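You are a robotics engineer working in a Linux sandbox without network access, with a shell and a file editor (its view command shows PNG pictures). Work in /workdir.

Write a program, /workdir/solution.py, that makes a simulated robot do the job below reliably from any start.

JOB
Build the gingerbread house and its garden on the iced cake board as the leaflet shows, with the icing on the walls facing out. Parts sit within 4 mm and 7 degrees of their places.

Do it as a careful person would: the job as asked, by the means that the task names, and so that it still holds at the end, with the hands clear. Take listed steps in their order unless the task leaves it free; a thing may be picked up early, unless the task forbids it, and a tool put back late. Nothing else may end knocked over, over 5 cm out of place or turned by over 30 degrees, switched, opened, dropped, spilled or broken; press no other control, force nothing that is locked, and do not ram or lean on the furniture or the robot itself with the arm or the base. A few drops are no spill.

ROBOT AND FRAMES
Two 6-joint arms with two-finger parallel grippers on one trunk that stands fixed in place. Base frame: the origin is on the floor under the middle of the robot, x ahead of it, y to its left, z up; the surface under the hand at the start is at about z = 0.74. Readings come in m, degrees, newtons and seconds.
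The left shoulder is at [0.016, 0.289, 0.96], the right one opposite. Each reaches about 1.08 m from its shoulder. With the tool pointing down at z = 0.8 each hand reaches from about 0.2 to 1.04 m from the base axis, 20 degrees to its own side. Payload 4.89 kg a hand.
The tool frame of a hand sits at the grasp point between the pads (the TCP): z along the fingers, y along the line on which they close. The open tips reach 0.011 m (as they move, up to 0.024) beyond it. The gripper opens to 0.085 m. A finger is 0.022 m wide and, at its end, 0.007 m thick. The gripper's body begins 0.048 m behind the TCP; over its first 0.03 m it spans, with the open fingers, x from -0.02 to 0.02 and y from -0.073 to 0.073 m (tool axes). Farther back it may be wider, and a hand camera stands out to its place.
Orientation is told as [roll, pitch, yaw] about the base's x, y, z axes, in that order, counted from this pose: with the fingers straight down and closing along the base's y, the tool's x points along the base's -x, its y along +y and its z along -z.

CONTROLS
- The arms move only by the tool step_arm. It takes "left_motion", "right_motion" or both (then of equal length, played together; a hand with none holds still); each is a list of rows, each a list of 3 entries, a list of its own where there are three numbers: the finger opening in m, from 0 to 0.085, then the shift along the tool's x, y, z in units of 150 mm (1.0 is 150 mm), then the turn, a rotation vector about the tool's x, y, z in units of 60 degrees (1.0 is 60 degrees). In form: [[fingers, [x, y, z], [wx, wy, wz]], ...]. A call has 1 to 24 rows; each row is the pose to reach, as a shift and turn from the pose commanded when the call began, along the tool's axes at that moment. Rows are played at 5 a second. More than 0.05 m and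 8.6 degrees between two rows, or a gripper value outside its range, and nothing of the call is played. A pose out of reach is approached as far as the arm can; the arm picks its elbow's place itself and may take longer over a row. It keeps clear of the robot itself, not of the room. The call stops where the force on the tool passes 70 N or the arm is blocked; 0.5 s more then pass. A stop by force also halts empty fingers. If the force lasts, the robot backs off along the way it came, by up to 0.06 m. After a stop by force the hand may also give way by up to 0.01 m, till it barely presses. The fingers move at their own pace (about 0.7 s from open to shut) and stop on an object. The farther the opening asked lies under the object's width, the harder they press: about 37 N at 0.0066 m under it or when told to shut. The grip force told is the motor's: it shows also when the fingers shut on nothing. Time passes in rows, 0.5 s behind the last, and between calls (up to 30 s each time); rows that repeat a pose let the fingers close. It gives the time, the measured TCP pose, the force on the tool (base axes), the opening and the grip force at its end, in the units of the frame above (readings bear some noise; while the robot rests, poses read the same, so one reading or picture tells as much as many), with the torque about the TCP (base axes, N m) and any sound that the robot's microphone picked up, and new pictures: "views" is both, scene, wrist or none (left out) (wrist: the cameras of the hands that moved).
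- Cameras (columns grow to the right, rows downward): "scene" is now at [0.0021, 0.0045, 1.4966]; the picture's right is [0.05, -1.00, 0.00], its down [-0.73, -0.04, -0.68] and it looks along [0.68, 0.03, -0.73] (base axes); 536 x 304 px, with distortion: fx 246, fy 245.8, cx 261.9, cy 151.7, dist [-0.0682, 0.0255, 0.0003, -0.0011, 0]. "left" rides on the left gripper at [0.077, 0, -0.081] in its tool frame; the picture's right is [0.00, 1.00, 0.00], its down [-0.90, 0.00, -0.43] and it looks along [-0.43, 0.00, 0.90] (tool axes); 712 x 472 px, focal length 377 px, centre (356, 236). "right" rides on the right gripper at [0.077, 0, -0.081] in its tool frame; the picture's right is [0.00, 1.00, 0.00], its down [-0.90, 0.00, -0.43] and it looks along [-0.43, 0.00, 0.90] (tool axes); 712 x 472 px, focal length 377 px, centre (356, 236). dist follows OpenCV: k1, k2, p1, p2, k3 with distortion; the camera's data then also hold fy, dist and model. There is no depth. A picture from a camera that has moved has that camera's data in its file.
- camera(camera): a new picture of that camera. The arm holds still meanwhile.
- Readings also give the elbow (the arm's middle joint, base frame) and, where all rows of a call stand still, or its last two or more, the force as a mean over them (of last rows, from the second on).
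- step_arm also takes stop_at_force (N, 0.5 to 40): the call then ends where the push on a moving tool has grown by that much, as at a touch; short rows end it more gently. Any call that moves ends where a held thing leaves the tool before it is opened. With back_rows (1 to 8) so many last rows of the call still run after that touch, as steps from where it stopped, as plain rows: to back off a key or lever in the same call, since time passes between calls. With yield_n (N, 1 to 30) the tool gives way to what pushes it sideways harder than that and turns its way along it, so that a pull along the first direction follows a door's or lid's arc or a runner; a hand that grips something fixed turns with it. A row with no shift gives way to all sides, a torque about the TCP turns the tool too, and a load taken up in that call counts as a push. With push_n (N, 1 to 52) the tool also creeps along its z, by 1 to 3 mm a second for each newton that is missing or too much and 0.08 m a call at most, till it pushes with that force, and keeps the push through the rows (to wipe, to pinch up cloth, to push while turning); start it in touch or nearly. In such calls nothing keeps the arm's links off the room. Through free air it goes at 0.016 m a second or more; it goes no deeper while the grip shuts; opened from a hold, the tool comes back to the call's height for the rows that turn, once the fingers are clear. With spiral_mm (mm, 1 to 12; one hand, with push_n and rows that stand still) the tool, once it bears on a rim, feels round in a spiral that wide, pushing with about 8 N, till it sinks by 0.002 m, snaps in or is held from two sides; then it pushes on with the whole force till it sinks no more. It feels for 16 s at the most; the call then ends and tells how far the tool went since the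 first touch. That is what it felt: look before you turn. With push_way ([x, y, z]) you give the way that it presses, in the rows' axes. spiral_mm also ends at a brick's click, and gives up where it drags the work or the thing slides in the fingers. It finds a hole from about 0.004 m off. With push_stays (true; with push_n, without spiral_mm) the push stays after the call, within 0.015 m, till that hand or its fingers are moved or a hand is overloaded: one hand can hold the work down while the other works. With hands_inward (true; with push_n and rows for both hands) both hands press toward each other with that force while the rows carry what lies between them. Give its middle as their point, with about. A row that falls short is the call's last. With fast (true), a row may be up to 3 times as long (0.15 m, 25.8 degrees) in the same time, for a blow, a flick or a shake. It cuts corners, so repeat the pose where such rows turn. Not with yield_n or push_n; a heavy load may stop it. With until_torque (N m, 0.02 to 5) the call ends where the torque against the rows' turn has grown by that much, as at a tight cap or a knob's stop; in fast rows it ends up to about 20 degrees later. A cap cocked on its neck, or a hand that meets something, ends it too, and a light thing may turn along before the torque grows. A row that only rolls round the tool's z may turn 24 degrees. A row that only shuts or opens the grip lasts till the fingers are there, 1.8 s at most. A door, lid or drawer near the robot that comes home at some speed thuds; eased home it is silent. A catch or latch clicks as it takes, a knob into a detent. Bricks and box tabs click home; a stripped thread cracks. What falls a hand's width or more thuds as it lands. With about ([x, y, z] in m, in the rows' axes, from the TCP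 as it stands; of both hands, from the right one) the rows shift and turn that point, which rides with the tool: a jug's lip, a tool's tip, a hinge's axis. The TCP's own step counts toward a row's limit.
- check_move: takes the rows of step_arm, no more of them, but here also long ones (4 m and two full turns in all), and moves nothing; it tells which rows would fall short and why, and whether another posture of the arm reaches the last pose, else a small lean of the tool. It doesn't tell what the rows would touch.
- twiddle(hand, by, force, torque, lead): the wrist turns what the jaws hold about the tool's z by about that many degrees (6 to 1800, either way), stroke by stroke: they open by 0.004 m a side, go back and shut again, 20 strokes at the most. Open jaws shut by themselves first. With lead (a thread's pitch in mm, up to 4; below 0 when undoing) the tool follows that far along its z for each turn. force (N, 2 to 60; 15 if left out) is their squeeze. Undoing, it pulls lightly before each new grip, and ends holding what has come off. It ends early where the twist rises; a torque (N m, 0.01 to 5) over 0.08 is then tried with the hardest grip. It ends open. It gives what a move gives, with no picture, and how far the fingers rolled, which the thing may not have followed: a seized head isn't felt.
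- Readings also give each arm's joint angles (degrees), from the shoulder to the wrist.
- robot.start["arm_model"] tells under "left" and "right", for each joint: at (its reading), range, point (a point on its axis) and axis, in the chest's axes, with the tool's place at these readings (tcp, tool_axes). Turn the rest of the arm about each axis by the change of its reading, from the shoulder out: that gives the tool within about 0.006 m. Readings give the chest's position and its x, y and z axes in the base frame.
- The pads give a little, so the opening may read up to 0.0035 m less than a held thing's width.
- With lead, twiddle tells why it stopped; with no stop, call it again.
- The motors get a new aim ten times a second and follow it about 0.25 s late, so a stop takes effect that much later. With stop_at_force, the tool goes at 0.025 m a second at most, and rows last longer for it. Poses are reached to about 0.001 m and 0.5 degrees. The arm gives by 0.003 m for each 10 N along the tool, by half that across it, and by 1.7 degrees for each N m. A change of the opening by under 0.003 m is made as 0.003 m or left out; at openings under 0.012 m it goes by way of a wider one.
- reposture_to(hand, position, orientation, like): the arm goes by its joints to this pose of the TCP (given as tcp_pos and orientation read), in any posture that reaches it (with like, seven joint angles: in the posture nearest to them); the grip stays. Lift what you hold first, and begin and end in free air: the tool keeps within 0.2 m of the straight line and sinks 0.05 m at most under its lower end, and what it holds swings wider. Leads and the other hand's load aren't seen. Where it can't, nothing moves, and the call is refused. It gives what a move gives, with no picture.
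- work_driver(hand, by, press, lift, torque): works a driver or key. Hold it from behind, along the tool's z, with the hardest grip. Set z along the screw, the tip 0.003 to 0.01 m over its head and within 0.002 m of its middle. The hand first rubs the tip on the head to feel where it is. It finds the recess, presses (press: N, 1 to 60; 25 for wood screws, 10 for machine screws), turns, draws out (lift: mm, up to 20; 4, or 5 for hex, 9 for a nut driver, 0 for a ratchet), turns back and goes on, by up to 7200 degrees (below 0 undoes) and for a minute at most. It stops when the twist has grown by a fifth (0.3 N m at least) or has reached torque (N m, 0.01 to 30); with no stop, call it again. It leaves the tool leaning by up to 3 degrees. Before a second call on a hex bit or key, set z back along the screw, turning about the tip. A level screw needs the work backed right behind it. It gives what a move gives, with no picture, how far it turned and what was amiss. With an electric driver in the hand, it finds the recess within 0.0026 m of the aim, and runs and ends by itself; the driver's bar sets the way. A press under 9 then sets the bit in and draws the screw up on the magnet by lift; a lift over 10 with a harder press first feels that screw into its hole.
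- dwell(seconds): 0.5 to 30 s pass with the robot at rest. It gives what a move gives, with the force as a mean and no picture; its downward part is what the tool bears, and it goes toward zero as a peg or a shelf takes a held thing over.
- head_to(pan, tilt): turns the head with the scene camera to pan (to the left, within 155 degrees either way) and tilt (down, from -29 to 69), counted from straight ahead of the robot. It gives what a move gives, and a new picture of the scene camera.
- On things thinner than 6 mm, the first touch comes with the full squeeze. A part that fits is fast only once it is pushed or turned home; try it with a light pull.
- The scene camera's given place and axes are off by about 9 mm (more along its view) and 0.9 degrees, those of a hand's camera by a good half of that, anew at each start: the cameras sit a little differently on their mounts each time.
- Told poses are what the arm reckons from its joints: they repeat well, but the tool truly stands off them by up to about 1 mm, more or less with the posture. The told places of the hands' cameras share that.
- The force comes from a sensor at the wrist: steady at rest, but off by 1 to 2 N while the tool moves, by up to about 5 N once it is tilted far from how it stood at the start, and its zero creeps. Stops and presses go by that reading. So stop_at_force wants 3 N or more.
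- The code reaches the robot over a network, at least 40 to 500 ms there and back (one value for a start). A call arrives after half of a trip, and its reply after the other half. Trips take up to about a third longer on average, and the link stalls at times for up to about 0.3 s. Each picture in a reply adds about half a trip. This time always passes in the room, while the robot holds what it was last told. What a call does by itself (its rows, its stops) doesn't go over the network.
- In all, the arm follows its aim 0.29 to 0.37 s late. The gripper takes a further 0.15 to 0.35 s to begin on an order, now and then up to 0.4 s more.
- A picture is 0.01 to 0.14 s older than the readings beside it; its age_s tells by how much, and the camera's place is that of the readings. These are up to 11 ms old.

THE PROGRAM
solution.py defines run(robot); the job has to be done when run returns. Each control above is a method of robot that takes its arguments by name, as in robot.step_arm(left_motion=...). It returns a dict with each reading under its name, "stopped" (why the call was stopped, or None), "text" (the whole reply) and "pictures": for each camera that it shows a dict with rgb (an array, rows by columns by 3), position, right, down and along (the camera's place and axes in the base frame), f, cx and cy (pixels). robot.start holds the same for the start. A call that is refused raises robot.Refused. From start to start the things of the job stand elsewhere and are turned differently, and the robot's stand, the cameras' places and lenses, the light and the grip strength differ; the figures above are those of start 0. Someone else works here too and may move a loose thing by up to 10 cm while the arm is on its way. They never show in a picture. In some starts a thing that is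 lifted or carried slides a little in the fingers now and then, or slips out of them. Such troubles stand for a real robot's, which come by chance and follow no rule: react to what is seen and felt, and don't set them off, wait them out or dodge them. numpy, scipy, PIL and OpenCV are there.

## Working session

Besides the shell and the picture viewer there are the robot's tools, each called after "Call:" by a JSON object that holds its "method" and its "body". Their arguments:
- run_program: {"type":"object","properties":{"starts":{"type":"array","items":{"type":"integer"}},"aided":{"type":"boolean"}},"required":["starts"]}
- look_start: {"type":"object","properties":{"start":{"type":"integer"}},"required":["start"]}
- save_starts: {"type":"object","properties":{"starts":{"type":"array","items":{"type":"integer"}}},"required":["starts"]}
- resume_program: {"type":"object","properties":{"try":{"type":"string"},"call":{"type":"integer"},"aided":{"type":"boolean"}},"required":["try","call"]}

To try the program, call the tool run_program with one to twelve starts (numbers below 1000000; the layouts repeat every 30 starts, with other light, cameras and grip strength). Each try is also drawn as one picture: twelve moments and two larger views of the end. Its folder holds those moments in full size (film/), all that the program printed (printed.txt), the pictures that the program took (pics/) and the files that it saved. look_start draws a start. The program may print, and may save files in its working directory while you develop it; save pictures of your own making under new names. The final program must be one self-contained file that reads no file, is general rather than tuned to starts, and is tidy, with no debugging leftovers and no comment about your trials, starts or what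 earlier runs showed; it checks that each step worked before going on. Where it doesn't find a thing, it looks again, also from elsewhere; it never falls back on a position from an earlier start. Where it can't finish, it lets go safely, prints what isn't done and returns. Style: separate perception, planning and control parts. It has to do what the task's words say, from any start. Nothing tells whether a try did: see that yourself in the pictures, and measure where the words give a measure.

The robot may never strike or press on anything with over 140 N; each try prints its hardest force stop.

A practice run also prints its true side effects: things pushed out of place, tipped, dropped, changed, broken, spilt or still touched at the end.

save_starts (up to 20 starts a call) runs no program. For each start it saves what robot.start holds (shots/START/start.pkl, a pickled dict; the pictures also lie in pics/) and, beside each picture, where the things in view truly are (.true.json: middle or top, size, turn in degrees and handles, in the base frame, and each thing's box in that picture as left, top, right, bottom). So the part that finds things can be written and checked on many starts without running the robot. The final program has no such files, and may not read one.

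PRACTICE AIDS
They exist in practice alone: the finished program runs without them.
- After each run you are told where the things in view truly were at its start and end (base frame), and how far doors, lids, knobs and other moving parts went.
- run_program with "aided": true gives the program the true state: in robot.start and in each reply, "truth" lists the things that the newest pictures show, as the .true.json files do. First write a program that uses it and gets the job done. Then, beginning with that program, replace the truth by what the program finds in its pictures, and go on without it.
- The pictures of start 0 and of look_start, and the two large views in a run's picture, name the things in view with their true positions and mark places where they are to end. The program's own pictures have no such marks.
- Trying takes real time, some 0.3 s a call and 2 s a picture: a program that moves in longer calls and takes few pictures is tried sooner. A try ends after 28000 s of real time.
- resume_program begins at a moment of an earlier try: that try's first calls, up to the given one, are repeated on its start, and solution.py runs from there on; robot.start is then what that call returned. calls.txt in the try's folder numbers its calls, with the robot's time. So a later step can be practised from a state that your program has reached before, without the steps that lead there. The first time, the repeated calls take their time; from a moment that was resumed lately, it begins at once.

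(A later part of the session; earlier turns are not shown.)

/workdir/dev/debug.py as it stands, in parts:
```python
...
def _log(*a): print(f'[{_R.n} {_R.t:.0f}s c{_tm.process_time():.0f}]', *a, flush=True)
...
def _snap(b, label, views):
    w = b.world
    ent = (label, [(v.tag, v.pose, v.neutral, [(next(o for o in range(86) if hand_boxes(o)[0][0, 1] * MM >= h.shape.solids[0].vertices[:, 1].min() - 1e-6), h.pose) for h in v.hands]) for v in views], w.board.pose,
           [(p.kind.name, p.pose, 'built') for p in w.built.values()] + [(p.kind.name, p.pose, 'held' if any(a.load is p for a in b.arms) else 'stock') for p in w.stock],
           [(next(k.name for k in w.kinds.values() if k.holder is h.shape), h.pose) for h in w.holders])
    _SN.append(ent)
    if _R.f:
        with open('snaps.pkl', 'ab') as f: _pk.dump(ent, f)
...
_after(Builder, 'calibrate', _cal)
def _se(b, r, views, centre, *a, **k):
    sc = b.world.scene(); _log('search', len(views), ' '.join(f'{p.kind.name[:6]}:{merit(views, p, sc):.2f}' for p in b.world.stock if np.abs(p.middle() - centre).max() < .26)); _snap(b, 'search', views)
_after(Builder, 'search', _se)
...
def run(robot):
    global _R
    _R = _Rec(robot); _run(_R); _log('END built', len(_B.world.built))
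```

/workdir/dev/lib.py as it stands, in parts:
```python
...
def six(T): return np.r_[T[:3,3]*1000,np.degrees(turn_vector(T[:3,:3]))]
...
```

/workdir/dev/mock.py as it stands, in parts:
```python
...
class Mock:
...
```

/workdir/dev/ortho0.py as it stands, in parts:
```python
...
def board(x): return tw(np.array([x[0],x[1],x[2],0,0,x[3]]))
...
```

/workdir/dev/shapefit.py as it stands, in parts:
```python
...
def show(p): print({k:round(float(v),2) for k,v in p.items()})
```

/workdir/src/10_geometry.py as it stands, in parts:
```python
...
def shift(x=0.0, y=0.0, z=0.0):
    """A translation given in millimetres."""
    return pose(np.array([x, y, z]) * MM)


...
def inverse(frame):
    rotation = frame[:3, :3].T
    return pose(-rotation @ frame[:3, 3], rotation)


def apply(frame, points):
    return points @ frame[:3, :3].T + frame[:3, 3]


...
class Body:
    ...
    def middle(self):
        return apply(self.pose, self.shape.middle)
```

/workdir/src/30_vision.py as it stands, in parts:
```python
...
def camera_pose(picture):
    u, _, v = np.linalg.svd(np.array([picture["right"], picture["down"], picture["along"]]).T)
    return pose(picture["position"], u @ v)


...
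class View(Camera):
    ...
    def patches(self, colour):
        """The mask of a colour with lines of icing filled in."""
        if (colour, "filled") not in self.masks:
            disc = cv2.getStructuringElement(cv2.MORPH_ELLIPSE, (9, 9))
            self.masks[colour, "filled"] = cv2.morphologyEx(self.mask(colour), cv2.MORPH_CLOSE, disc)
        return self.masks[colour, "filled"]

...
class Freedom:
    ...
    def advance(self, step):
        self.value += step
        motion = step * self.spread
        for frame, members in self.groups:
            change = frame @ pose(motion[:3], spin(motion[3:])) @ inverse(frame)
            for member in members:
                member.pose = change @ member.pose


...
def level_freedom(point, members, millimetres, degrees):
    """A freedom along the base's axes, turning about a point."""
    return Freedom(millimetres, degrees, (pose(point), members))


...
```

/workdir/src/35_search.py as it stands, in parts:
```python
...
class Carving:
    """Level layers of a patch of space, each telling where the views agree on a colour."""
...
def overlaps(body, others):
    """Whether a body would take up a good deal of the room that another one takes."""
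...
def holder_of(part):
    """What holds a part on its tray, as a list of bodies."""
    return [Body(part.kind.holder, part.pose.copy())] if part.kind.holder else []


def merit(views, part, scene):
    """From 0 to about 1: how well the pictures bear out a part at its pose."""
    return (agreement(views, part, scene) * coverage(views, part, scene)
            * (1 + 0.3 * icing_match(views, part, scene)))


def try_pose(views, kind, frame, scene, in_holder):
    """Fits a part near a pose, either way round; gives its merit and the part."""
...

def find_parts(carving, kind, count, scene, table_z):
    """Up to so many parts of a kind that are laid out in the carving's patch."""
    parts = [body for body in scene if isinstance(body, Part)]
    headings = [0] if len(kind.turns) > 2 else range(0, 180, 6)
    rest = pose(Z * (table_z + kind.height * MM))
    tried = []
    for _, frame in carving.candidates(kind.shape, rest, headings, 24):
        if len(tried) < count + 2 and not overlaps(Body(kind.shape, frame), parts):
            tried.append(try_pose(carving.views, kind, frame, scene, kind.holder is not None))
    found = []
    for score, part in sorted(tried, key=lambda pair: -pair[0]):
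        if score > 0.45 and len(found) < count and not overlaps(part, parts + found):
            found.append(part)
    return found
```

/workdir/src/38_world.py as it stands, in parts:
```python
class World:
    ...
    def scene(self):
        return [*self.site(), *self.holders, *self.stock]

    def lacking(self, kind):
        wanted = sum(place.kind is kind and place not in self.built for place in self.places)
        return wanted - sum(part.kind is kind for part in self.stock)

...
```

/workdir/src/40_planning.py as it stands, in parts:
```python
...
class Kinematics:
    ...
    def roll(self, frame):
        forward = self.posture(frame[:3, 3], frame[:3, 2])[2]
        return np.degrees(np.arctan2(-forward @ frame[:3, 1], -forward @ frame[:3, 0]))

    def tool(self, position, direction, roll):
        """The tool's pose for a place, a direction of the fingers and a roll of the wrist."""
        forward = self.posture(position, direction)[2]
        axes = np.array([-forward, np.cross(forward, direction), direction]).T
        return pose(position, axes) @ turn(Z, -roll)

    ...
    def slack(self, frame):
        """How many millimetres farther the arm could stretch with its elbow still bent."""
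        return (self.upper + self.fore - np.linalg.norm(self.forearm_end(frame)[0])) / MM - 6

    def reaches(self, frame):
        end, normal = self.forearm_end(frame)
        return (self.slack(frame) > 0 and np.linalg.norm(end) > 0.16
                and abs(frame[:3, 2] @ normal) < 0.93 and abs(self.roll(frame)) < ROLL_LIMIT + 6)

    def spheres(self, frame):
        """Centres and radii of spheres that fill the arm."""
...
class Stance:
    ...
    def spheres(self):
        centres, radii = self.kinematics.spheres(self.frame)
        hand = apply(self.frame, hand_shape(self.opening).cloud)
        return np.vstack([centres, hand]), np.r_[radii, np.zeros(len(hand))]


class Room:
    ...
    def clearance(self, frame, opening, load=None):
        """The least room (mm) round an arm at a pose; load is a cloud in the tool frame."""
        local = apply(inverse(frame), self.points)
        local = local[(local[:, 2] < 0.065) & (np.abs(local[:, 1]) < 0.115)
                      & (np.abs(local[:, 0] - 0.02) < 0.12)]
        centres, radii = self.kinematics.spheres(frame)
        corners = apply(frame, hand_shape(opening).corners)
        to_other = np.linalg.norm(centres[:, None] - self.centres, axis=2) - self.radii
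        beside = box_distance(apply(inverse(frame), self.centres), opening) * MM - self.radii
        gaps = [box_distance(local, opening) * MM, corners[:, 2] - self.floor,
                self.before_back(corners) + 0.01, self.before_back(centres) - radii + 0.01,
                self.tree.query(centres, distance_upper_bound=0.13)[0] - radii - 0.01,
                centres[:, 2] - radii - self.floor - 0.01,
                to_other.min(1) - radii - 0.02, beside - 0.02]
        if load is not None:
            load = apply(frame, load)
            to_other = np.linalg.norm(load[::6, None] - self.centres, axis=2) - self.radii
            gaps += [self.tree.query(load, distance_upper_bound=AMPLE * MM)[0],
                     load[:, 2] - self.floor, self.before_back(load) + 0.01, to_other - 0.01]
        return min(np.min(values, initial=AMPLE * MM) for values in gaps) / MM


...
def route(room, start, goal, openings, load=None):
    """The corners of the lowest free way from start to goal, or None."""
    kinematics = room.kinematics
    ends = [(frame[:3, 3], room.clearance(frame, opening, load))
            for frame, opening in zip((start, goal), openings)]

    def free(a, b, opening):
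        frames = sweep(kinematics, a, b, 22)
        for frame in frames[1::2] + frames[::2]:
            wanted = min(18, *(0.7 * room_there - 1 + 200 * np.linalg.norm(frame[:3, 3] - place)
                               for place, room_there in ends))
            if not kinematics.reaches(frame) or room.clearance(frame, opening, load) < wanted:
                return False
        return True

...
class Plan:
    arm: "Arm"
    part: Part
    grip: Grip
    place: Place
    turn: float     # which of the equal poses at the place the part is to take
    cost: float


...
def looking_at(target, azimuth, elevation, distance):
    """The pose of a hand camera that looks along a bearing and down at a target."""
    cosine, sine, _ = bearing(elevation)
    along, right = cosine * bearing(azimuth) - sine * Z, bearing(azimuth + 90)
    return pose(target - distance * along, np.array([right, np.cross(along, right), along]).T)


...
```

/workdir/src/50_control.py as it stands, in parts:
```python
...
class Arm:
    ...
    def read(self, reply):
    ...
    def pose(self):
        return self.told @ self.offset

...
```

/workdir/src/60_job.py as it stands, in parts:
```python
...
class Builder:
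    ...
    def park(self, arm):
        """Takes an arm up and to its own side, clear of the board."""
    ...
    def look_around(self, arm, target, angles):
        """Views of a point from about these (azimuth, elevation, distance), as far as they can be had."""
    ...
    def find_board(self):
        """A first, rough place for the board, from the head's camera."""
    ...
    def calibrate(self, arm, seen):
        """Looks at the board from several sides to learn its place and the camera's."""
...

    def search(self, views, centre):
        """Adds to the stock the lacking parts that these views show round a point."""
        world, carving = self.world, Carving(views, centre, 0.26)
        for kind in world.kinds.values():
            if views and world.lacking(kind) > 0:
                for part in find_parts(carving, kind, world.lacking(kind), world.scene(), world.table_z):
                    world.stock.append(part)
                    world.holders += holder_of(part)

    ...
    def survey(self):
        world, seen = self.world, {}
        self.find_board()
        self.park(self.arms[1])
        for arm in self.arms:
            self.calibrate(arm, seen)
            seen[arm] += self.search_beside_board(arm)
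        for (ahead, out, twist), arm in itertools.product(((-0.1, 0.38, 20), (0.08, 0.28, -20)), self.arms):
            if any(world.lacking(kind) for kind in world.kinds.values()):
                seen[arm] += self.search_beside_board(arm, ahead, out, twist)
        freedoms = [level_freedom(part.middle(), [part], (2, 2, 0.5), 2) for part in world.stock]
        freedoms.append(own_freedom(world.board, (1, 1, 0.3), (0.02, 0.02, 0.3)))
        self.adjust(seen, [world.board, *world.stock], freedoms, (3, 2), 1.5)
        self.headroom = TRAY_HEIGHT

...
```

```bash
cd /workdir; export OMP_NUM_THREADS=1 OPENBLAS_NUM_THREADS=1; cat > /tmp/a.py <<'E'
__name__='x'
exec(open('/workdir/dev/mock.py').read())
m=Mock(0); b=Builder(m); b.find_board(); print(six(b.world.board.pose), six(m.board.pose))
for arm in b.arms:
    k=arm.kinematics; print(vars(k)); print('roll',k.roll(arm.pose), m.st[arm.side+'_joint angles'], k.slack(arm.pose), k.reaches(arm.pose))
    print(six(k.tool(arm.pose[:3,3],arm.pose[:3,2],k.roll(arm.pose))),six(arm.pose))
    print(k.spheres(arm.pose)[0], m.st[arm.side+'_elbow'])
    room=b.room(arm); print(room.clearance(arm.pose,85))
    for az,el in ((25,46),(-35,75),(-60,42),(-115,50)):
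        g=looking_at(b.world.board.pose[:3,3],az*arm.outward,el,.3)@inverse(arm.mount.pose); print(six(g),k.reaches(g),k.roll(g),room.clearance(g,85))
print(m.st['arm_model']['left'])
E
python /tmp/a.py
```

```text
Traceback (most recent call last):
  File "/tmp/a.py", line 2, in <module>
    exec(open('/workdir/dev/mock.py').read())
    ~~~~^^^^^^^^^^^^^^^^^^^^^^^^^^^^^^^^^^^^^
  File "<string>", line 2, in <module>
  File "<string>", line 2, in <module>
  File "/workdir/src/40_planning.py", line 203, in <module>
    @dataclass
     ^^^^^^^^^
AttributeError: 'NoneType' object has no attribute '__dict__'. Did you mean: '__dir__'?
```

```bash
cd /workdir; export OMP_NUM_THREADS=1 OPENBLAS_NUM_THREADS=1; sed -i 's/arm: "Arm"/arm: object/' src/40_planning.py; python /tmp/a.py
```

```text
[644.  30. 748.   0.   0.   3.] [ 659.   27.  748.   -0.   -0. -173.]
{'base': array([0.06, 0.42, 0.96]), 'offsets': array([-0.14, -0.01, -0.01, -0.13]), 'upper': np.float64(0.42500111340186175), 'fore': np.float64(0.3920068063064312), 'wrist': np.float64(0.09999612209250348), 'hand': np.float64(0.24209016114242898)}
roll 18.568545910838324 [18.6, 12.8, 0.0, 97.8, 110.6, 90.0, 18.6] 273.2799671897581 True
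[ 548.8  114.1  994.     0.  -179.9   -0. ] [ 548.8  114.1  994.    -0.  -179.9   -0. ]
[[0.02 0.29 0.96]
 [0.03 0.28 1.04]
 [0.05 0.28 1.13]
 [0.07 0.27 1.21]
 [0.09 0.27 1.29]
 [0.11 0.26 1.37]
 [0.15 0.38 1.37]
 [0.19 0.37 1.36]
 [0.23 0.35 1.34]
 [0.28 0.34 1.32]
 [0.32 0.32 1.31]
 [0.36 0.31 1.29]
 [0.41 0.3  1.27]
 [0.45 0.28 1.25]
 [0.49 0.27 1.24]
 [0.49 0.27 1.24]
 [0.48 0.23 1.24]
 [0.47 0.19 1.24]
 [0.45 0.15 1.24]
 [0.45 0.15 1.24]
 [0.5  0.13 1.24]
 [0.55 0.11 1.24]
 [0.55 0.11 1.24]
 [0.55 0.11 1.2 ]
 [0.55 0.11 1.17]] [0.1471, 0.3829, 1.374]
10.100000000000117
[544.6  -16.35 911.42 -35.03 158.     5.71] True 59.79997648806199 10.100000000000117
[ 630.32   39.58  944.1   -51.1  -162.06   -4.69] True -11.623448028549873 10.100000000000117
[583.6  134.62 903.37  79.88 138.35 -15.89] True -49.48075158518894 10.100000000000117
[685.42 118.82 918.67 144.42  92.01 -18.37] True -105.87594402115288 10.100000000000117
{'base': array([ 0.06, -0.42,  0.96]), 'offsets': array([0.14, 0.01, 0.01, 0.13]), 'upper': np.float64(0.4249705031808501), 'fore': np.float64(0.392064832588337), 'wrist': np.float64(0.09999963147394787), 'hand': np.float64(0.2420410984084928)}
roll 5.010170061906045 [-4.8, 14.5, 0.0, 89.0, 103.3, 90.1, -5.0] 227.53597446621032 True
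[ 656.2  -336.3  1037.9     0.31 -179.8     0.16] [ 656.2  -336.3  1037.9     0.31 -179.8     0.16]
[[ 0.07 -0.28  0.96]
 [ 0.09 -0.28  1.04]
 [ 0.11 -0.29  1.12]
 [ 0.14 -0.29  1.21]
 [ 0.16 -0.29  1.29]
 [ 0.18 -0.29  1.37]
 [ 0.17 -0.42  1.37]
 [ 0.21 -0.43  1.36]
 [ 0.26 -0.43  1.35]
 [ 0.31 -0.43  1.34]
 [ 0.36 -0.44  1.33]
 [ 0.4  -0.44  1.31]
 [ 0.45 -0.45  1.3 ]
 [ 0.5  -0.45  1.29]
 [ 0.55 -0.45  1.28]
 [ 0.55 -0.45  1.28]
 [ 0.55 -0.41  1.28]
 [ 0.55 -0.37  1.28]
 [ 0.56 -0.33  1.28]
 [ 0.56 -0.33  1.28]
 [ 0.61 -0.33  1.28]
 [ 0.66 -0.34  1.28]
 [ 0.66 -0.34  1.28]
 [ 0.66 -0.34  1.24]
 [ 0.66 -0.34  1.21]] [0.1668, -0.4219, 1.3721]
10.100000000000117
[544.6   76.35 911.42  35.03 158.    -5.71] True -64.21864938863713 -65.35314739823659
[ 630.32   20.42  944.1    51.1  -162.06    4.69] True 7.435277647871391 -17.055578341667886
[583.6  -74.62 903.37 -79.88 138.35  15.89] True 42.87197376211008 10.100000000000117
[ 685.42  -58.82  918.67 -144.42   92.01   18.37] True 100.86971844454492 10.100000000000117
{'at': [18.61, 12.83, 0.0, 97.84, 110.61, 89.96, 18.64], 'range': [[-170.0, 170.0], [-95.0, 112.0], [0.0, 0.0], [2.0, 164.0], [-66.0, 273.0], [-170.0, 170.0], [-175.0, 175.0]], 'point': [[0.06, 0.42, 0.0], [0.016, 0.2892, 0.0], [0.016, 0.2892, 0.0], [0.1472, 0.3832, 0.4144], [0.4948, 0.2662, 0.276], [0.4542, 0.1458, 0.276], [0.5489, 0.1139, 0.1759]], 'axis': [[0.0, 0.0, -1.0], [0.3192, 0.9477, 0.0], [0.0, 0.0, 0.0], [0.3192, 0.9477, 0.0], [-0.3192, -0.9477, 0.0], [0.9477, -0.3192, -0.0011], [0.0013, 0.0003, 1.0]], 'slides': [False, False, False, False, False, False, False], 'tcp': [0.5487, 0.1138, 0.0338], 'tool_axes': [[-1.0, -0.0004, 0.0013], [-0.0004, 1.0, -0.0003], [-0.0013, -0.0003, -1.0]]}
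```

```bash
cd /workdir; export OMP_NUM_THREADS=1 OPENBLAS_NUM_THREADS=1; sed -i 's/centres\[:, 2\] - radii - self.floor - 0.01,/(centres[:, 2] - radii)[3:] - self.floor - 0.01,/' src/40_planning.py; timeout 570 python dev/mock.py 0 2>&1 | tail -150
```

```text
[5 12s c3] calib left [ 0.4 -0.6  3.2  0.  -0.2  0.1] board [ 658.7   26.8  747.8    0.    -0.  -173. ] 1.0
[9 22s c8] search 4 roof p:0.99 window:1.27 door g:1.25 side w:1.27 side w:1.19 ridge :0.99 fence:0.54 lollip:0.55
[13 34s c10] calib right [ 5.6  3.3 -2.2 -0.4 -0.3  0.1] board [ 659.    27.   747.8    0.     0.  -173.1] 1.0
[17 44s c13] search 4 roof p:0.99 tall t:0.92 tall t:0.92 low tr:0.94 low tr:0.94 fence:0.94 chimne:0.81 green :0.85 yellow:0.81 red gu:0.88
    roof panel [561.4 387.9 761.1] [  0.6  -0.1 -93.1]
    window gable [802.4 374.8 799. ] [ 0.5  0.3 87.2]
    door gable [742.3 377.9 799. ] [ -0.3   0.4 -92.8]
    side wall [683.9 380.9 781.1] [ -0.4   0.6 -92.9]
    side wall [634.1 383.8 781.2] [ -0.5   0.4 -93. ]
    ridge bar [651.9 258.4 763.1] [-1.2 -0.2 -3.1]
    fence [834.7 338.  767.7] [-0.2 -0.1 36.2]
    lollipop [667.4 351.8 794.2] [ -1.5  -1.6 115.9]
    roof panel [ 589.6 -279.5  761.1] [  0.4  -0.7 -90. ]
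    tall tree half [ 809.5 -279.6  789.5] [ 0.  -0.  89.9]
    tall tree half [ 809.6 -194.9  789.6] [-0.1 -0.1 89.7]
    low tree half [ 759.6 -279.7  780.5] [ 0.1  0.1 89.6]
    low tree half [ 759.8 -194.7  780.2] [ 0.1  0.1 90. ]
    fence [ 809.2 -364.5  768.3] [ 1.4  1.6 89.9]
    chimney [ 694.4 -229.8  785.8] [-0.1 -0.2  2.1]
    green gumdrop [ 694.4 -279.6  777.1] [-0.3  1.  -0. ]
    yellow gumdrop [ 694.6 -179.9  777.1] [ 0.3  1.5 -1. ]
    red gumdrop [ 694.4 -329.5  777.2] [-0.2  0.8 -0. ]
[17 44s c15] PLAN 0 side wall left lean 14 at [-3.4  0.  68.9] rolls 71 -56 cost 6.1
[22 54s c16]    pick agr 0.98 cov 1.0 err [-0.3 -0.2  0.1 -0.  -0.1 -0. ]
[23 56s c16]    fingers 6.3 6.8 3.5
[27 69s c16]    rel [-0.3  0.9 22.3  1.2  0.4 -0.3] slid [-0.1  0.   1.3  1.2 -0.3  0.6] agr 0.57 0.98 cov 1.00 board 0.99 0.99 off 1.5 1.0
[31 75s c17]    rel [-0.1 -0.2 -0.1 -0.4 -0.1  0. ] slid [-0.   0.   0.9  0.9 -0.3  0.4] agr 0.56 0.98 cov 1.00 board 0.99 0.99 off 1.5 1.0
[34 78s c17]    rel [-0.1  0.2  0.1  1.   0.1 -0. ] slid [0.3 1. ] agr 0.98 0.98 cov 0.97 board 1.00 0.99 off 1.5 1.1
[34 78s c17] PLAN 1 side wall left lean 14 at [-3.4  0.  68.9] rolls -108 -60 cost 7.2
[39 88s c18]    pick agr 0.93 cov 1.0 err [ 0.3  0.1 -0.1 -0.   0.  -0. ]
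[40 90s c18]    fingers 6.3 6.8 3.5
Trouble: the left arm has no free way.
[42 95s c19] END built 1
MOCK 0 placed 1 maxerr [0.1 1.1 0.5 1.2 0.1 0.2] sim 95 pics 26 calls 42 hits [] real 18
```

```bash
cd /workdir; export OMP_NUM_THREADS=1 OPENBLAS_NUM_THREADS=1; cat > /tmp/a.py <<'E'
__name__='x'
exec(open('/workdir/dev/mock.py').read())
exec(open('/workdir/dev/debug.py').read())
_route=route
def route(room,start,goal,openings,load=None):
    r=_route(room,start,goal,openings,load)
    if r is None:
        print('NO ROUTE',six(start),six(goal),room.clearance(start,openings[0],load),room.clearance(goal,openings[1],load))
        for h in range(0,200,10): print(h,[round(room.clearance(shift(z=h)@f,openings[0],load),1) for f in (start,goal)],[round(room.clearance(shift(z=h)@f,openings[0]),1) for f in (start,goal)])
    return r
m=Mock(int(sys.argv[1])); m.errs=[]; run(m)
E
python /tmp/a.py 0 | tail -50
```

```text
[27 69s c16]    rel [-0.3  0.9 22.3  1.2  0.4 -0.3] slid [-0.1  0.   1.3  1.2 -0.3  0.6] agr 0.57 0.98 cov 1.00 board 0.99 0.99 off 1.5 1.0
[31 75s c16]    rel [-0.1 -0.2 -0.1 -0.4 -0.1  0. ] slid [-0.   0.   0.9  0.9 -0.3  0.4] agr 0.56 0.98 cov 1.00 board 0.99 0.99 off 1.5 1.0
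[34 78s c17]    rel [-0.1  0.2  0.1  1.   0.1 -0. ] slid [0.3 1. ] agr 0.98 0.98 cov 0.97 board 1.00 0.99 off 1.5 1.1
[34 78s c17] PLAN 1 side wall left lean 14 at [-3.4  0.  68.9] rolls -108 -60 cost 7.2
[39 88s c18]    pick agr 0.93 cov 1.0 err [ 0.3  0.1 -0.1 -0.   0.  -0. ]
[40 90s c18]    fingers 6.3 6.8 3.5
NO ROUTE [684.9 386.9 858.5 123.2 116.9 -15.5] [617.2  -2.7 837.9 112.  126.6 -13.7] 2.2920207758689664 12.317483191564678
0 [np.float64(2.3), np.float64(12.3)] [np.float64(13.1), np.float64(30.8)]
10 [np.float64(3.6), np.float64(22.2)] [np.float64(19.4), np.float64(31.7)]
20 [np.float64(3.3), np.float64(32.1)] [np.float64(27.6), np.float64(34.3)]
30 [np.float64(3.7), np.float64(38.4)] [np.float64(36.5), np.float64(38.4)]
40 [np.float64(3.9), np.float64(40.0)] [np.float64(40.0), np.float64(40.0)]
50 [np.float64(8.9), np.float64(40.0)] [np.float64(40.0), np.float64(40.0)]
60 [np.float64(16.7), np.float64(40.0)] [np.float64(40.0), np.float64(40.0)]
70 [np.float64(26.0), np.float64(40.0)] [np.float64(40.0), np.float64(40.0)]
80 [np.float64(35.6), np.float64(40.0)] [np.float64(40.0), np.float64(40.0)]
90 [np.float64(40.0), np.float64(40.0)] [np.float64(40.0), np.float64(40.0)]
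100 [np.float64(40.0), np.float64(40.0)] [np.float64(40.0), np.float64(40.0)]
110 [np.float64(40.0), np.float64(40.0)] [np.float64(40.0), np.float64(40.0)]
120 [np.float64(40.0), np.float64(40.0)] [np.float64(40.0), np.float64(40.0)]
130 [np.float64(40.0), np.float64(40.0)] [np.float64(40.0), np.float64(40.0)]
140 [np.float64(40.0), np.float64(40.0)] [np.float64(40.0), np.float64(40.0)]
150 [np.float64(40.0), np.float64(40.0)] [np.float64(40.0), np.float64(40.0)]
160 [np.float64(40.0), np.float64(40.0)] [np.float64(40.0), np.float64(40.0)]
170 [np.float64(40.0), np.float64(40.0)] [np.float64(40.0), np.float64(40.0)]
180 [np.float64(40.0), np.float64(40.0)] [np.float64(40.0), np.float64(40.0)]
190 [np.float64(40.0), np.float64(40.0)] [np.float64(40.0), np.float64(40.0)]
NO ROUTE [684.9 386.9 858.5 123.2 116.9 -15.5] [617.2  -2.7 837.9 112.  126.6 -13.7] 2.2920207758689664 12.317483191564678
0 [np.float64(2.3), np.float64(12.3)] [np.float64(13.1), np.float64(40.0)]
10 [np.float64(3.6), np.float64(22.2)] [np.float64(19.4), np.float64(40.0)]
20 [np.float64(3.3), np.float64(32.1)] [np.float64(27.6), np.float64(40.0)]
30 [np.float64(3.7), np.float64(40.0)] [np.float64(36.5), np.float64(40.0)]
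40 [np.float64(3.9), np.float64(40.0)] [np.float64(40.0), np.float64(40.0)]
50 [np.float64(8.9), np.float64(40.0)] [np.float64(40.0), np.float64(40.0)]
60 [np.float64(16.7), np.float64(40.0)] [np.float64(40.0), np.float64(40.0)]
70 [np.float64(26.0), np.float64(40.0)] [np.float64(40.0), np.float64(40.0)]
80 [np.float64(35.6), np.float64(40.0)] [np.float64(40.0), np.float64(40.0)]
90 [np.float64(40.0), np.float64(40.0)] [np.float64(40.0), np.float64(40.0)]
100 [np.float64(40.0), np.float64(40.0)] [np.float64(40.0), np.float64(40.0)]
110 [np.float64(40.0), np.float64(40.0)] [np.float64(40.0), np.float64(40.0)]
120 [np.float64(40.0), np.float64(40.0)] [np.float64(40.0), np.float64(40.0)]
130 [np.float64(40.0), np.float64(40.0)] [np.float64(40.0), np.float64(40.0)]
140 [np.float64(40.0), np.float64(40.0)] [np.float64(40.0), np.float64(40.0)]
150 [np.float64(40.0), np.float64(40.0)] [np.float64(40.0), np.float64(40.0)]
160 [np.float64(40.0), np.float64(40.0)] [np.float64(40.0), np.float64(40.0)]
170 [np.float64(40.0), np.float64(40.0)] [np.float64(40.0), np.float64(40.0)]
180 [np.float64(40.0), np.float64(40.0)] [np.float64(40.0), np.float64(40.0)]
190 [np.float64(40.0), np.float64(40.0)] [np.float64(40.0), np.float64(40.0)]
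Trouble: the left arm has no free way.
[42 95s c19] END built 1
```

```bash
cd /workdir; export OMP_NUM_THREADS=1 OPENBLAS_NUM_THREADS=1; python - <<'E'
import re
def sub(f,a,b):
    s=open(f).read(); assert s.count(a)==1,(f,a,s.count(a)); open(f,'w').write(s.replace(a,b))
f='src/35_search.py'
s=open(f).read(); i=s.index('def find_parts')
open(f,'w').write(s[:i]+'''def find_parts(carvings, kind, count, scene, table_z):
    """Up to so many parts of a kind that are laid out in the carvings' patches."""
    parts = [body for body in scene if isinstance(body, Part)]
    headings = [0] if len(kind.turns) > 2 else range(0, 180, 6)
    rest = pose(Z * (table_z + kind.height * MM))
    candidates = [(score, frame, carving.views) for carving in carvings
                  for score, frame in carving.candidates(kind.shape, rest, headings, 24)]
    tried = []
    for _, frame, views in sorted(candidates, key=lambda candidate: -candidate[0]):
        if len(tried) > count + 3 or sum(score > 0.7 for score, _ in tried) > count:
            break
        if not overlaps(Body(kind.shape, frame), parts):
            tried.append(try_pose(views, kind, frame, scene, kind.holder is not None))
    found = []
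    for score, part in sorted(tried, key=lambda pair: -pair[0]):
        if score > 0.45 and len(found) < count and not overlaps(part, parts + found):
            found.append(part)
    return found


''')
f='src/60_job.py'
s=open(f).read(); i=s.index('    def search(self'); j=s.index("        freedoms = [level_freedom(part.middle(), [part], (2, 2, 0.5), 2)")
open(f,'w').write(s[:i]+'''    def search(self, carvings):
        """Adds to the stock the lacking parts that these carvings show."""
        world, carvings = self.world, [carving for carving in carvings if carving.views]
        for kind in world.kinds.values():
            if world.lacking(kind) > 0:
                for part in find_parts(carvings, kind, world.lacking(kind), world.scene(), world.table_z):
                    world.stock.append(part)
                    world.holders += holder_of(part)

    def look_beside_board(self, arm, ahead=0.0, out=0.33, twist=0):
        centre = self.world.board.pose[:3, 3] + (ahead, arm.outward * out, 0.02)
        angles = [((azimuth + twist) * arm.outward, elevation, 0.36)
                  for azimuth, elevation in ((-65, 55), (-15, 72), (10, 48), (55, 55))]
        return Carving(self.look_around(arm, centre, angles), centre, 0.26)

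    def survey(self):
        world, seen = self.world, {}
        self.find_board()
        self.park(self.arms[1])
        for round_ in ((0, 0.33, 0), (-0.1, 0.38, 20), (0.08, 0.28, -20)):
            carvings = []
            for arm in self.arms:
                if arm not in seen:
                    self.calibrate(arm, seen)
                carvings.append(self.look_beside_board(arm, *round_))
                seen[arm] = seen[arm] + carvings[-1].views
            self.search(carvings)
            if not any(world.lacking(kind) for kind in world.kinds.values()):
                break
'''+s[j:])
sub('src/40_planning.py','''            wanted = min(18, *(0.7 * room_there - 1 + 200 * np.linalg.norm(frame[:3, 3] - place)''','''            wanted = min(18, *(0.7 * room_there - 1 + 250 * np.linalg.norm(frame[:2, 3] - place)''')
sub('src/40_planning.py','''    ends = [(frame[:3, 3], room''','''    ends = [(frame[:2, 3], room''')
sub('dev/debug.py','''def _se(b, r, views, centre, *a, **k):
    sc = b.world.scene(); _log('search', len(views), ' '.join(f'{p.kind.name[:6]}:{merit(views, p, sc):.2f}' for p in b.world.stock if np.abs(p.middle() - centre).max() < .26)); _snap(b, 'search', views)''','''def _se(b, r, cs, *a, **k):
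    for c in cs:
        views = c.views; centre = c.grid.mean((0, 1))[:2]
        sc = b.world.scene(); _log('search', len(views), ' '.join(f'{p.kind.name[:6]}:{merit(views, p, sc):.2f}' for p in b.world.stock if np.abs(p.middle()[:2] - centre).max() < .26)); _snap(b, 'search', views)''')
E
cat > dev/ed.py <<'E'
def sub(f,a,b):
    f=f if '/' in f else __import__('glob').glob(f'/workdir/src/{f}*.py')[0]
    s=open(f).read(); assert s.count(a)==1,(f,a,s.count(a)); open(f,'w').write(s.replace(a,b))
def between(f,a,b,new):
    f=f if '/' in f else __import__('glob').glob(f'/workdir/src/{f}*.py')[0]
    s=open(f).read(); assert s.count(a)==1,(f,a,s.count(a)); i=s.index(a); j=s.index(b,i+1) if b else len(s); open(f,'w').write(s[:i]+new+s[j:])
E
cat > dev/mk.sh <<'E'
cd /workdir
python - "$@" <<'P'
import glob,sys
s='\n\n\n'.join(open(f).read().strip('\n') for f in sorted(glob.glob('src/*.py')))+'\n'
for a in sys.argv[1:]: s+=open(a).read()
open('solution.py','w').write(s); compile(s,'s','exec'); print(len(s.splitlines()),'lines')
P
E
timeout 570 python dev/mock.py 0 2>&1 | tail -150
```

```text
[5 12s c3] calib left [ 0.4 -0.6  3.2  0.  -0.2  0.1] board [ 658.7   26.8  747.8    0.    -0.  -173. ] 1.0
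[13 34s c5] calib right [ 5.6  3.3 -2.2 -0.4 -0.3  0.1] board [ 659.    27.   747.8    0.     0.  -173.1] 1.0
[17 44s c16] search 4 roof p:0.99 window:1.26 door g:1.25 side w:1.26 side w:1.21 ridge :0.99
[17 44s c17] search 4 roof p:0.99 tall t:0.92 tall t:0.92 low tr:0.94 low tr:0.94 fence:0.95 fence:0.95 lollip:0.92 chimne:0.81 green :0.85 yellow:0.81 red gu:0.88
    roof panel [561.4 387.9 761.1] [  0.6  -0.1 -93.1]
    roof panel [ 589.6 -279.5  761.2] [  0.4  -0.7 -90. ]
    window gable [802.5 374.8 799. ] [ 0.4  0.3 87.2]
    door gable [742.3 377.8 799. ] [ -0.3   0.4 -92.8]
    side wall [683.9 380.9 781.2] [ -0.4   0.6 -92.9]
    side wall [634.1 383.8 781.2] [ -0.5   0.4 -93. ]
    ridge bar [651.9 258.3 763.1] [-1.2 -0.2 -3.1]
    tall tree half [ 809.5 -279.6  789.5] [ 0.  -0.  89.8]
    tall tree half [ 809.6 -194.9  789.6] [-0.1 -0.1 89.7]
    low tree half [ 759.6 -279.7  780.5] [ 0.1  0.1 89.6]
    low tree half [ 759.8 -194.7  780.2] [ 0.2  0.1 90. ]
    fence [ 809.1 -364.5  768.3] [ 1.3  1.6 89.9]
    fence [ 759.2 -364.3  768.4] [ 1.7  1.3 90. ]
    lollipop [ 693.4 -379.6  794. ] [ 1.4  2.  89.5]
    chimney [ 694.4 -229.8  785.8] [-0.1 -0.1  2.1]
    green gumdrop [ 694.4 -279.6  777.1] [-0.3  1.  -0. ]
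    yellow gumdrop [ 694.6 -179.9  777.1] [ 0.3  1.5 -1. ]
    red gumdrop [ 694.4 -329.5  777.2] [-0.2  0.9 -0. ]
[17 44s c19] PLAN 0 side wall left lean 0 at [ 0. -0. 67.] rolls 77 -60 cost 5.0
[22 54s c20]    pick agr 0.92 cov 1.0 err [ 0.1  0.2 -0.1  0.  -0.   0. ]
[23 56s c20]    fingers 6.3 6.8 3.5
[27 68s c21]    rel [-1.1  1.1 22.   1.3  0.1 -0.3] slid [-1.4 -0.1  1.3  1.3 -0.1  0.3] agr 0.67 0.98 cov 1.00 board 0.99 0.99 off 1.4 0.9
[31 74s c21]    rel [ 0.1 -0.8 -0.  -0.6 -0.   0.2] slid [-1.3 -0.1  1.2  0.7 -0.1  0.2] agr 0.72 0.98 cov 0.98 board 0.99 0.99 off 1.5 1.0
[34 77s c21]    rel [ 0.2  0.   0.2  0.7  0.1 -0.1] slid [0.5 0.7] agr 0.90 0.98 cov 0.98 board 0.99 0.99 off 1.3 0.9
[34 77s c22] PLAN 1 side wall left lean 14 at [ 3.4  0.  68.9] rolls -96 -52 cost 7.1
[39 86s c22]    pick agr 0.96 cov 1.0 err [-0.2  0.1 -0.1  0.   0.  -0. ]
[40 88s c22]    fingers 6.3 6.8 3.5
[43 95s c23]    rel [-0.1 -0.5 21.3 -0.8 -0.  -0.2] slid [-0.  -0.1  1.8  0.8 -0.1  0.4] agr 0.71 0.96 cov 1.00 board 0.99 0.99 off 1.2 0.7
[47 101s c23]    rel [ 0.3  0.1  0.1 -0.  -0.1  0.3] slid [-0.1  0.1  1.5  0.8 -0.1  0.3] agr 0.65 0.94 cov 0.99 board 0.99 0.99 off 1.3 0.8
[50 105s c24]    rel [ 0.5 -0.4  0.3 -1.1 -0.  -0. ] slid [0.6 3.9] agr 0.96 0.95 cov 0.98 board 0.99 0.99 off 1.0 0.7
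[50 105s c24] PLAN 2 window gable left lean 0 at [-0.  0. 94.] rolls 80 35 cost 5.5
[56 119s c25]    pick agr 0.97 cov 1.0 err [ 0.  -0.2  0.1  0.1  0.1 -0. ]
[57 121s c25]    fingers 6.3 6.8 3.5
[60 129s c26]    rel [ 0.3  0.3 72.   0.5  0.2  0.1] slid [ 0.1 -0.4 -0.2 -0.8  0.2 -0.1] agr 0.76 0.95 cov 0.99 board 0.95 0.97 off 3.0 3.0
[62 131s c26]    rel [ -0.2 -25.9  61.1   0.2   0.   -0.2] slid [ 0.7 -0.5 -0.4 -1.   0.2 -0. ] agr 0.54 0.88 cov 0.98 board 0.03 0.05 off 3.1 2.7
[75 168s c27]    rel [-0.  -0.  -0.  -0.3  3.5  0.4] slid [-1.1 -0.3 -1.5 -0.6  3.8 -0.2] agr 0.34 0.26 cov 0.88 board 0.00 0.00 off 3.1 2.7
MOCK let go elsewhere window gable [ 663.5   -2.   714.6    0.2   -1.  -172.7]
Traceback (most recent call last):
  File "/workdir/dev/mock.py", line 77, in <module>
    m=Mock(n); m.errs=[]; t=time.time(); run(m); print('MOCK',n,'placed',len(m.errs),'maxerr',np.max(m.errs,0) if m.errs else 0,'sim',round(m.t),'pics',m.pics,'calls',m.calls,'hits',sorted(set(m.hits)),'real',round(time.time()-t),flush=True)
                                         ~~~^^^
  File "<string>", line 75, in run
  File "/workdir/src/60_job.py", line 289, in run
    Builder(robot).build()
    ~~~~~~~~~~~~~~~~~~~~^^
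  File "/workdir/src/60_job.py", line 279, in build
    self.fill(place)
    ~~~~~~~~~^^^^^^^
  File "/workdir/src/60_job.py", line 272, in fill
    self.let_go(plan)
    ~~~~~~~~~~~^^^^^^
  File "/workdir/src/60_job.py", line 260, in let_go
    views = self.measure(self.arms, [part], play=2)
  File "<string>", line 25, in new
  File "<string>", line 66, in _me
  File "<string>", line 6, in _six
  File "/workdir/src/10_geometry.py", line 64, in turn_vector
    return Rotation.from_matrix(rotation).as_rotvec()
           ~~~~~~~~~~~~~~~~~~~~^^^^^^^^^^
  File "scipy/spatial/transform/_rotation.pyx", line 1143, in scipy.spatial.transform._rotation.Rotation.from_matrix
ValueError: Non-positive determinant (left-handed or null coordinate frame) in rotation matrix 0: [[ 0.  0. -0.]
 [-0. -0.  0.]
 [-0. -0.  0.]].
```

```bash
cd /workdir; export OMP_NUM_THREADS=1 OPENBLAS_NUM_THREADS=1; python - <<'E'
exec(open('dev/ed.py').read())
sub('10','''def apply(frame''','''def squared(frame):
    """A pose with its axes made exactly square again."""
    u, _, v = np.linalg.svd(frame[:3, :3])
    return pose(frame[:3, 3], u @ v)


def apply(frame''')
between('30','    u, _, v = np.linalg.svd','\n\n\n','''    axes = np.array([picture["right"], picture["down"], picture["along"]]).T
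    return squared(pose(picture["position"], axes))''')
sub('30','member.pose = change @ member.pose','member.pose = squared(change @ member.pose)')
E
timeout 570 python dev/mock.py 0 2>&1 | tail -n +35
```

```text
[50 105s c23] PLAN 2 window gable left lean 0 at [-0.  0. 94.] rolls 80 35 cost 5.5
[56 119s c24]    pick agr 0.97 cov 1.0 err [-0.  -0.1  0.   0.1 -0.  -0. ]
[57 121s c24]    fingers 6.3 6.8 3.5
[60 129s c25]    rel [ 0.8 -0.  75.1 -0.6  0.1 -0.3] slid [-1.1 -0.   1.   0.6  0.1  0.3] agr 0.76 0.96 cov 0.99 board 0.97 0.98 off 0.8 0.2
[65 140s c26]    rel [ 0.   0.4 -0.3  0.2 -0.1  0.1] slid [-0.7 -0.1  0.6  0.4 -0.1  0.2] agr 0.81 0.97 cov 0.99 board 0.99 0.99 off 0.8 0.3
[68 144s c26]    rel [ 0.   0.  -0.  -0.7 -0.2 -0.6] slid [0.8 0.8] agr 0.97 0.98 cov 0.99 board 1.00 0.99 off 1.0 0.3
[68 144s c26] PLAN 3 door gable left lean 0 at [ 0. -0. 94.] rolls 79 29 cost 4.4
[73 153s c27]    pick agr 0.97 cov 1.0 err [0.  0.3 0.2 0.  0.  0. ]
[74 155s c27]    fingers 6.3 6.8 3.5
[77 163s c28]    rel [-0.9  1.5 74.3  0.9  0.  -0.3] slid [-0.9 -0.1  0.7  1.  -0.   0.3] agr 0.77 0.99 cov 1.00 board 0.97 0.98 off 0.8 0.4
[82 174s c29]    rel [ 0.  -0.8 -0.2 -0.4 -0.1  0.1] slid [-1.  -0.   0.8  0.5  0.1  0.2] agr 0.77 0.95 cov 1.00 board 0.99 0.97 off 1.0 0.4
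[85 178s c29]    rel [-0.1 -0.1 -0.4  0.5  0.2 -0.6] slid [0.8 0.5] agr 0.97 0.96 cov 0.99 board 0.99 0.97 off 0.8 0.5
[85 178s c30] PLAN 4 ridge bar left lean 0 at [-0.  0. 31.] rolls -1 -59 cost 5.0
[90 189s c30]    pick agr 0.98 cov 1.0 err [ 0.1 -0.1 -0.  -0.  -0.1  0. ]
[91 190s c30]    fingers 13.6 15.8 3.5
[95 199s c31]    rel [-0.   0.4 24.4  0.2 -0.1 -0.3] slid [-0.2 -0.4  1.7 -0.1 -0.1 -0. ] agr 0.70 0.94 cov 1.00 board 0.99 0.99 off 0.9 0.6
[99 206s c32]    rel [ 0.2  0.2 -0.1 -0.1 -0.7  0.2] slid [ 0.1 -0.4  1.4 -0.1 -0.7 -0.1] agr 0.69 0.97 cov 1.00 board 0.99 0.99 off 1.1 0.7
[102 209s c33]    rel [ 0.1 -0.  -0.1 -0.1 -0.  -0.1] slid [1.  0.1] agr 0.94 0.98 cov 1.00 board 1.00 0.99 off 0.9 0.7
[102 209s c34] PLAN 5 roof panel left lean 14 at [ 2.9  1.7 33.9] rolls 113 -39 cost 7.7
[108 223s c34]    pick agr 0.96 cov 0.99 err [ 0.1  0.   0.1  0.  -0.  -0. ]
[109 225s c34]    fingers 19.6 21.8 3.5
[113 237s c36]    rel [ 0.4  1.1 26.6 -0.4  0.1 -0.1] slid [-0.1 -0.4  0.4 -0.2 -0.2  0.1] agr 0.94 0.96 cov 0.99 board 0.99 0.98 off 1.4 0.7
[117 244s c37]    rel [-0.1  0.2 -0.4  0.2 -0.2 -0. ] slid [-0.2 -0.4  0.2 -0.  -0.   0. ] agr 0.97 0.00 cov 0.99 board 0.98 0.98 off 1.3 0.8
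[120 247s c38]    rel [-0.1  0.3  0.3 -0.1 -0.3 -0.2] slid [1.3 0.1] agr 0.98 0.67 cov 0.99 board 0.99 0.98 off 1.3 0.8
[120 247s c38] PLAN 6 roof panel right lean 0 at [ 0. -0. 32.] rolls 59 41 cost 4.8
[125 257s c39]    pick agr 0.98 cov 1.0 err [ 0.2  0.  -0.1 -0.1  0.1 -0. ]
[126 259s c39]    fingers 19.6 21.8 3.5
[129 265s c40]    rel [ 0.6  1.  26.5  0.1 -0.1  0. ] slid [-0.2  0.5  0.2  0.2  0.   0. ] agr 0.97 0.96 cov 0.99 board 0.99 0.99 off 0.2 0.6
[133 272s c41]    rel [-0.2  0.2 -0.3 -0.1  0.   0.1] slid [-0.3  0.5  0.2  0.1  0.1  0.1] agr 0.96 0.96 cov 1.00 board 0.99 0.98 off 0.3 0.5
[136 275s c42]    rel [ 0.4  0.3  0.6 -0.  -0.1 -0.1] slid [1.  0.1] agr 0.97 0.97 cov 1.00 board 0.99 0.99 off 0.3 0.4
[136 275s c43] PLAN 7 chimney right lean 0 at [-0. -0. 44.] rolls 57 46 cost 3.9
[141 285s c44]    pick agr 0.86 cov 0.93 err [-0.1 -0.1 -0.1  0.   0.  -0.1]
[142 287s c44]    fingers 19.2 20.8 3.5
[145 293s c45]    rel [ 0.4  0.5 22.9  0.   0.1 -0. ] slid [-0.1  0.1  0.6 -0.2  0.   0.4] agr 0.90 0.79 cov 0.94 board 0.98 0.99 off 0.7 0.4
[149 299s c46]    rel [ 0.1 -0.  -0.3 -0.   0.1  0. ] slid [-0.1  0.   0.6 -0.3  0.1  0.5] agr 0.82 0.75 cov 0.94 board 0.98 0.98 off 0.7 0.3
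[152 303s c47]    rel [ 0.1  0.  -1.  -0.  -0.1 -0. ] slid [0.9 0.1] agr 0.84 0.77 cov 0.94 board 0.98 0.99 off 0.7 0.3
[152 303s c50] PLAN 8 green gumdrop right lean 14 at [ 0.   3.4 28.4] rolls 84 69 cost 6.8
[157 311s c51]    pick agr 0.89 cov 0.96 err [-0.2  0.1 -0.2  0.   0.  -0.1]
[158 313s c51]    fingers 14.8 16.8 3.5
[161 320s c52]    rel [ 0.  -1.1 22.7 -4.6  0.2 -0. ] slid [-1.5  0.3  0.4 -0.1  4.5 -0.6] agr 0.82 0.82 cov 0.94 board 0.99 0.99 off 0.2 0.1
[163 322s c53]    rel [ 0.2  0.4 21.5 -0.5 -0.1  0. ] slid [-1.6  0.3  0.3  0.   5.  -0.4] agr 0.83 0.81 cov 0.93 board 0.99 0.99 off 0.2 0.1
[169 331s c54]    rel [-0.2 -0.3 -0.2 -0.3 -0.2 -0. ] slid [-1.7  0.3  0.3  0.1  5.2 -0.3] agr 0.79 0.70 cov 0.92 board 0.99 0.99 off 0.1 0.2
[172 334s c55]    rel [-0.1 -0.4 -0.5 -2.4  0.2 -0. ] slid [1.1 2.4] agr 0.81 0.87 cov 0.93 board 0.99 0.98 off 0.1 0.1
[172 334s c59] PLAN 9 yellow gumdrop right lean 14 at [ 0.   3.4 28.4] rolls 74 66 cost 6.9
[177 343s c60]    pick agr 0.89 cov 0.93 err [-0.2  0.1 -0.  -0.1  0.  -0.1]
[178 344s c60]    fingers 14.8 16.8 3.5
[181 351s c61]    rel [-0.  -1.1 22.7 -4.8  0.1  0. ] slid [-1.8  0.3  0.3 -0.   4.7 -0.2] agr 0.81 0.82 cov 0.99 board 0.99 0.97 off 0.3 0.4
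[183 353s c62]    rel [-0.   0.9 21.8 -1.3 -0.2 -0. ] slid [-2.3  0.4  0.2  0.1  6.  -0.1] agr 0.82 0.76 cov 0.98 board 0.99 0.99 off 0.3 0.4
[189 362s c63]    rel [-0.2 -0.2 -0.3 -0.6  0.1 -0. ] slid [-2.4  0.5  0.2  0.1  6.6 -0.3] agr 0.74 0.72 cov 0.95 board 0.99 0.98 off 0.4 0.5
[192 366s c65]    rel [-0.1 -0.4 -0.5 -2.6 -0.5 -0. ] slid [1.1 2.6] agr 0.85 0.90 cov 0.99 board 0.99 0.98 off 0.5 0.4
[192 366s c66] PLAN 10 red gumdrop right lean 0 at [-0.  -0.  26.5] rolls 64 69 cost 7.3
[197 375s c67]    pick agr 0.91 cov 0.97 err [ 0.1 -0.2 -0.   0.   0.   0. ]
[198 376s c67]    fingers 14.8 16.8 3.5
[201 384s c68]    rel [-0.9 -1.1 23.5 -4.   2.4 -0. ] slid [-1.6  0.4  0.5 -0.1  4.6 -0. ] agr 0.86 0.86 cov 0.99 board 0.99 0.99 off 0.4 0.6
[203 386s c69]    rel [-0.1 -0.  22.  -1.3  0.7 -0. ] slid [-1.9  0.4  0.5 -0.   6.  -0.3] agr 0.85 0.87 cov 0.99 board 0.99 0.99 off 0.4 0.7
[207 392s c70]    rel [ 0.   0.6 -0.3  1.2 -0.7 -0. ] slid [-1.8  0.4  0.6 -0.1  4.6 -0.4] agr 0.76 0.76 cov 0.95 board 0.99 0.99 off 0.5 0.7
[210 396s c72]    rel [-0.7  0.3  0.4  0.1  0.1 -0. ] slid [1.2 0.1] agr 0.90 0.83 cov 0.99 board 0.99 0.99 off 0.5 0.7
[210 396s c73] PLAN 11 low tree half right lean 0 at [ 0. -0. 66.] rolls -91 -15 cost 8.2
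[216 411s c74]    pick agr 0.96 cov 0.98 err [-0.1  0.4  0.  -0.   0.  -0.1]
[217 412s c74]    fingers 6.3 6.8 3.5
Trouble: the right arm has no free way.
[219 418s c78] END built 11
MOCK 0 placed 11 maxerr [1.5 1.8 1.  4.1 5.9 0.7] sim 418 pics 102 calls 219 hits [] real 78
```

```bash
cd /workdir; sh dev/mk.sh dev/debug.py
```

```text
1741 lines
```

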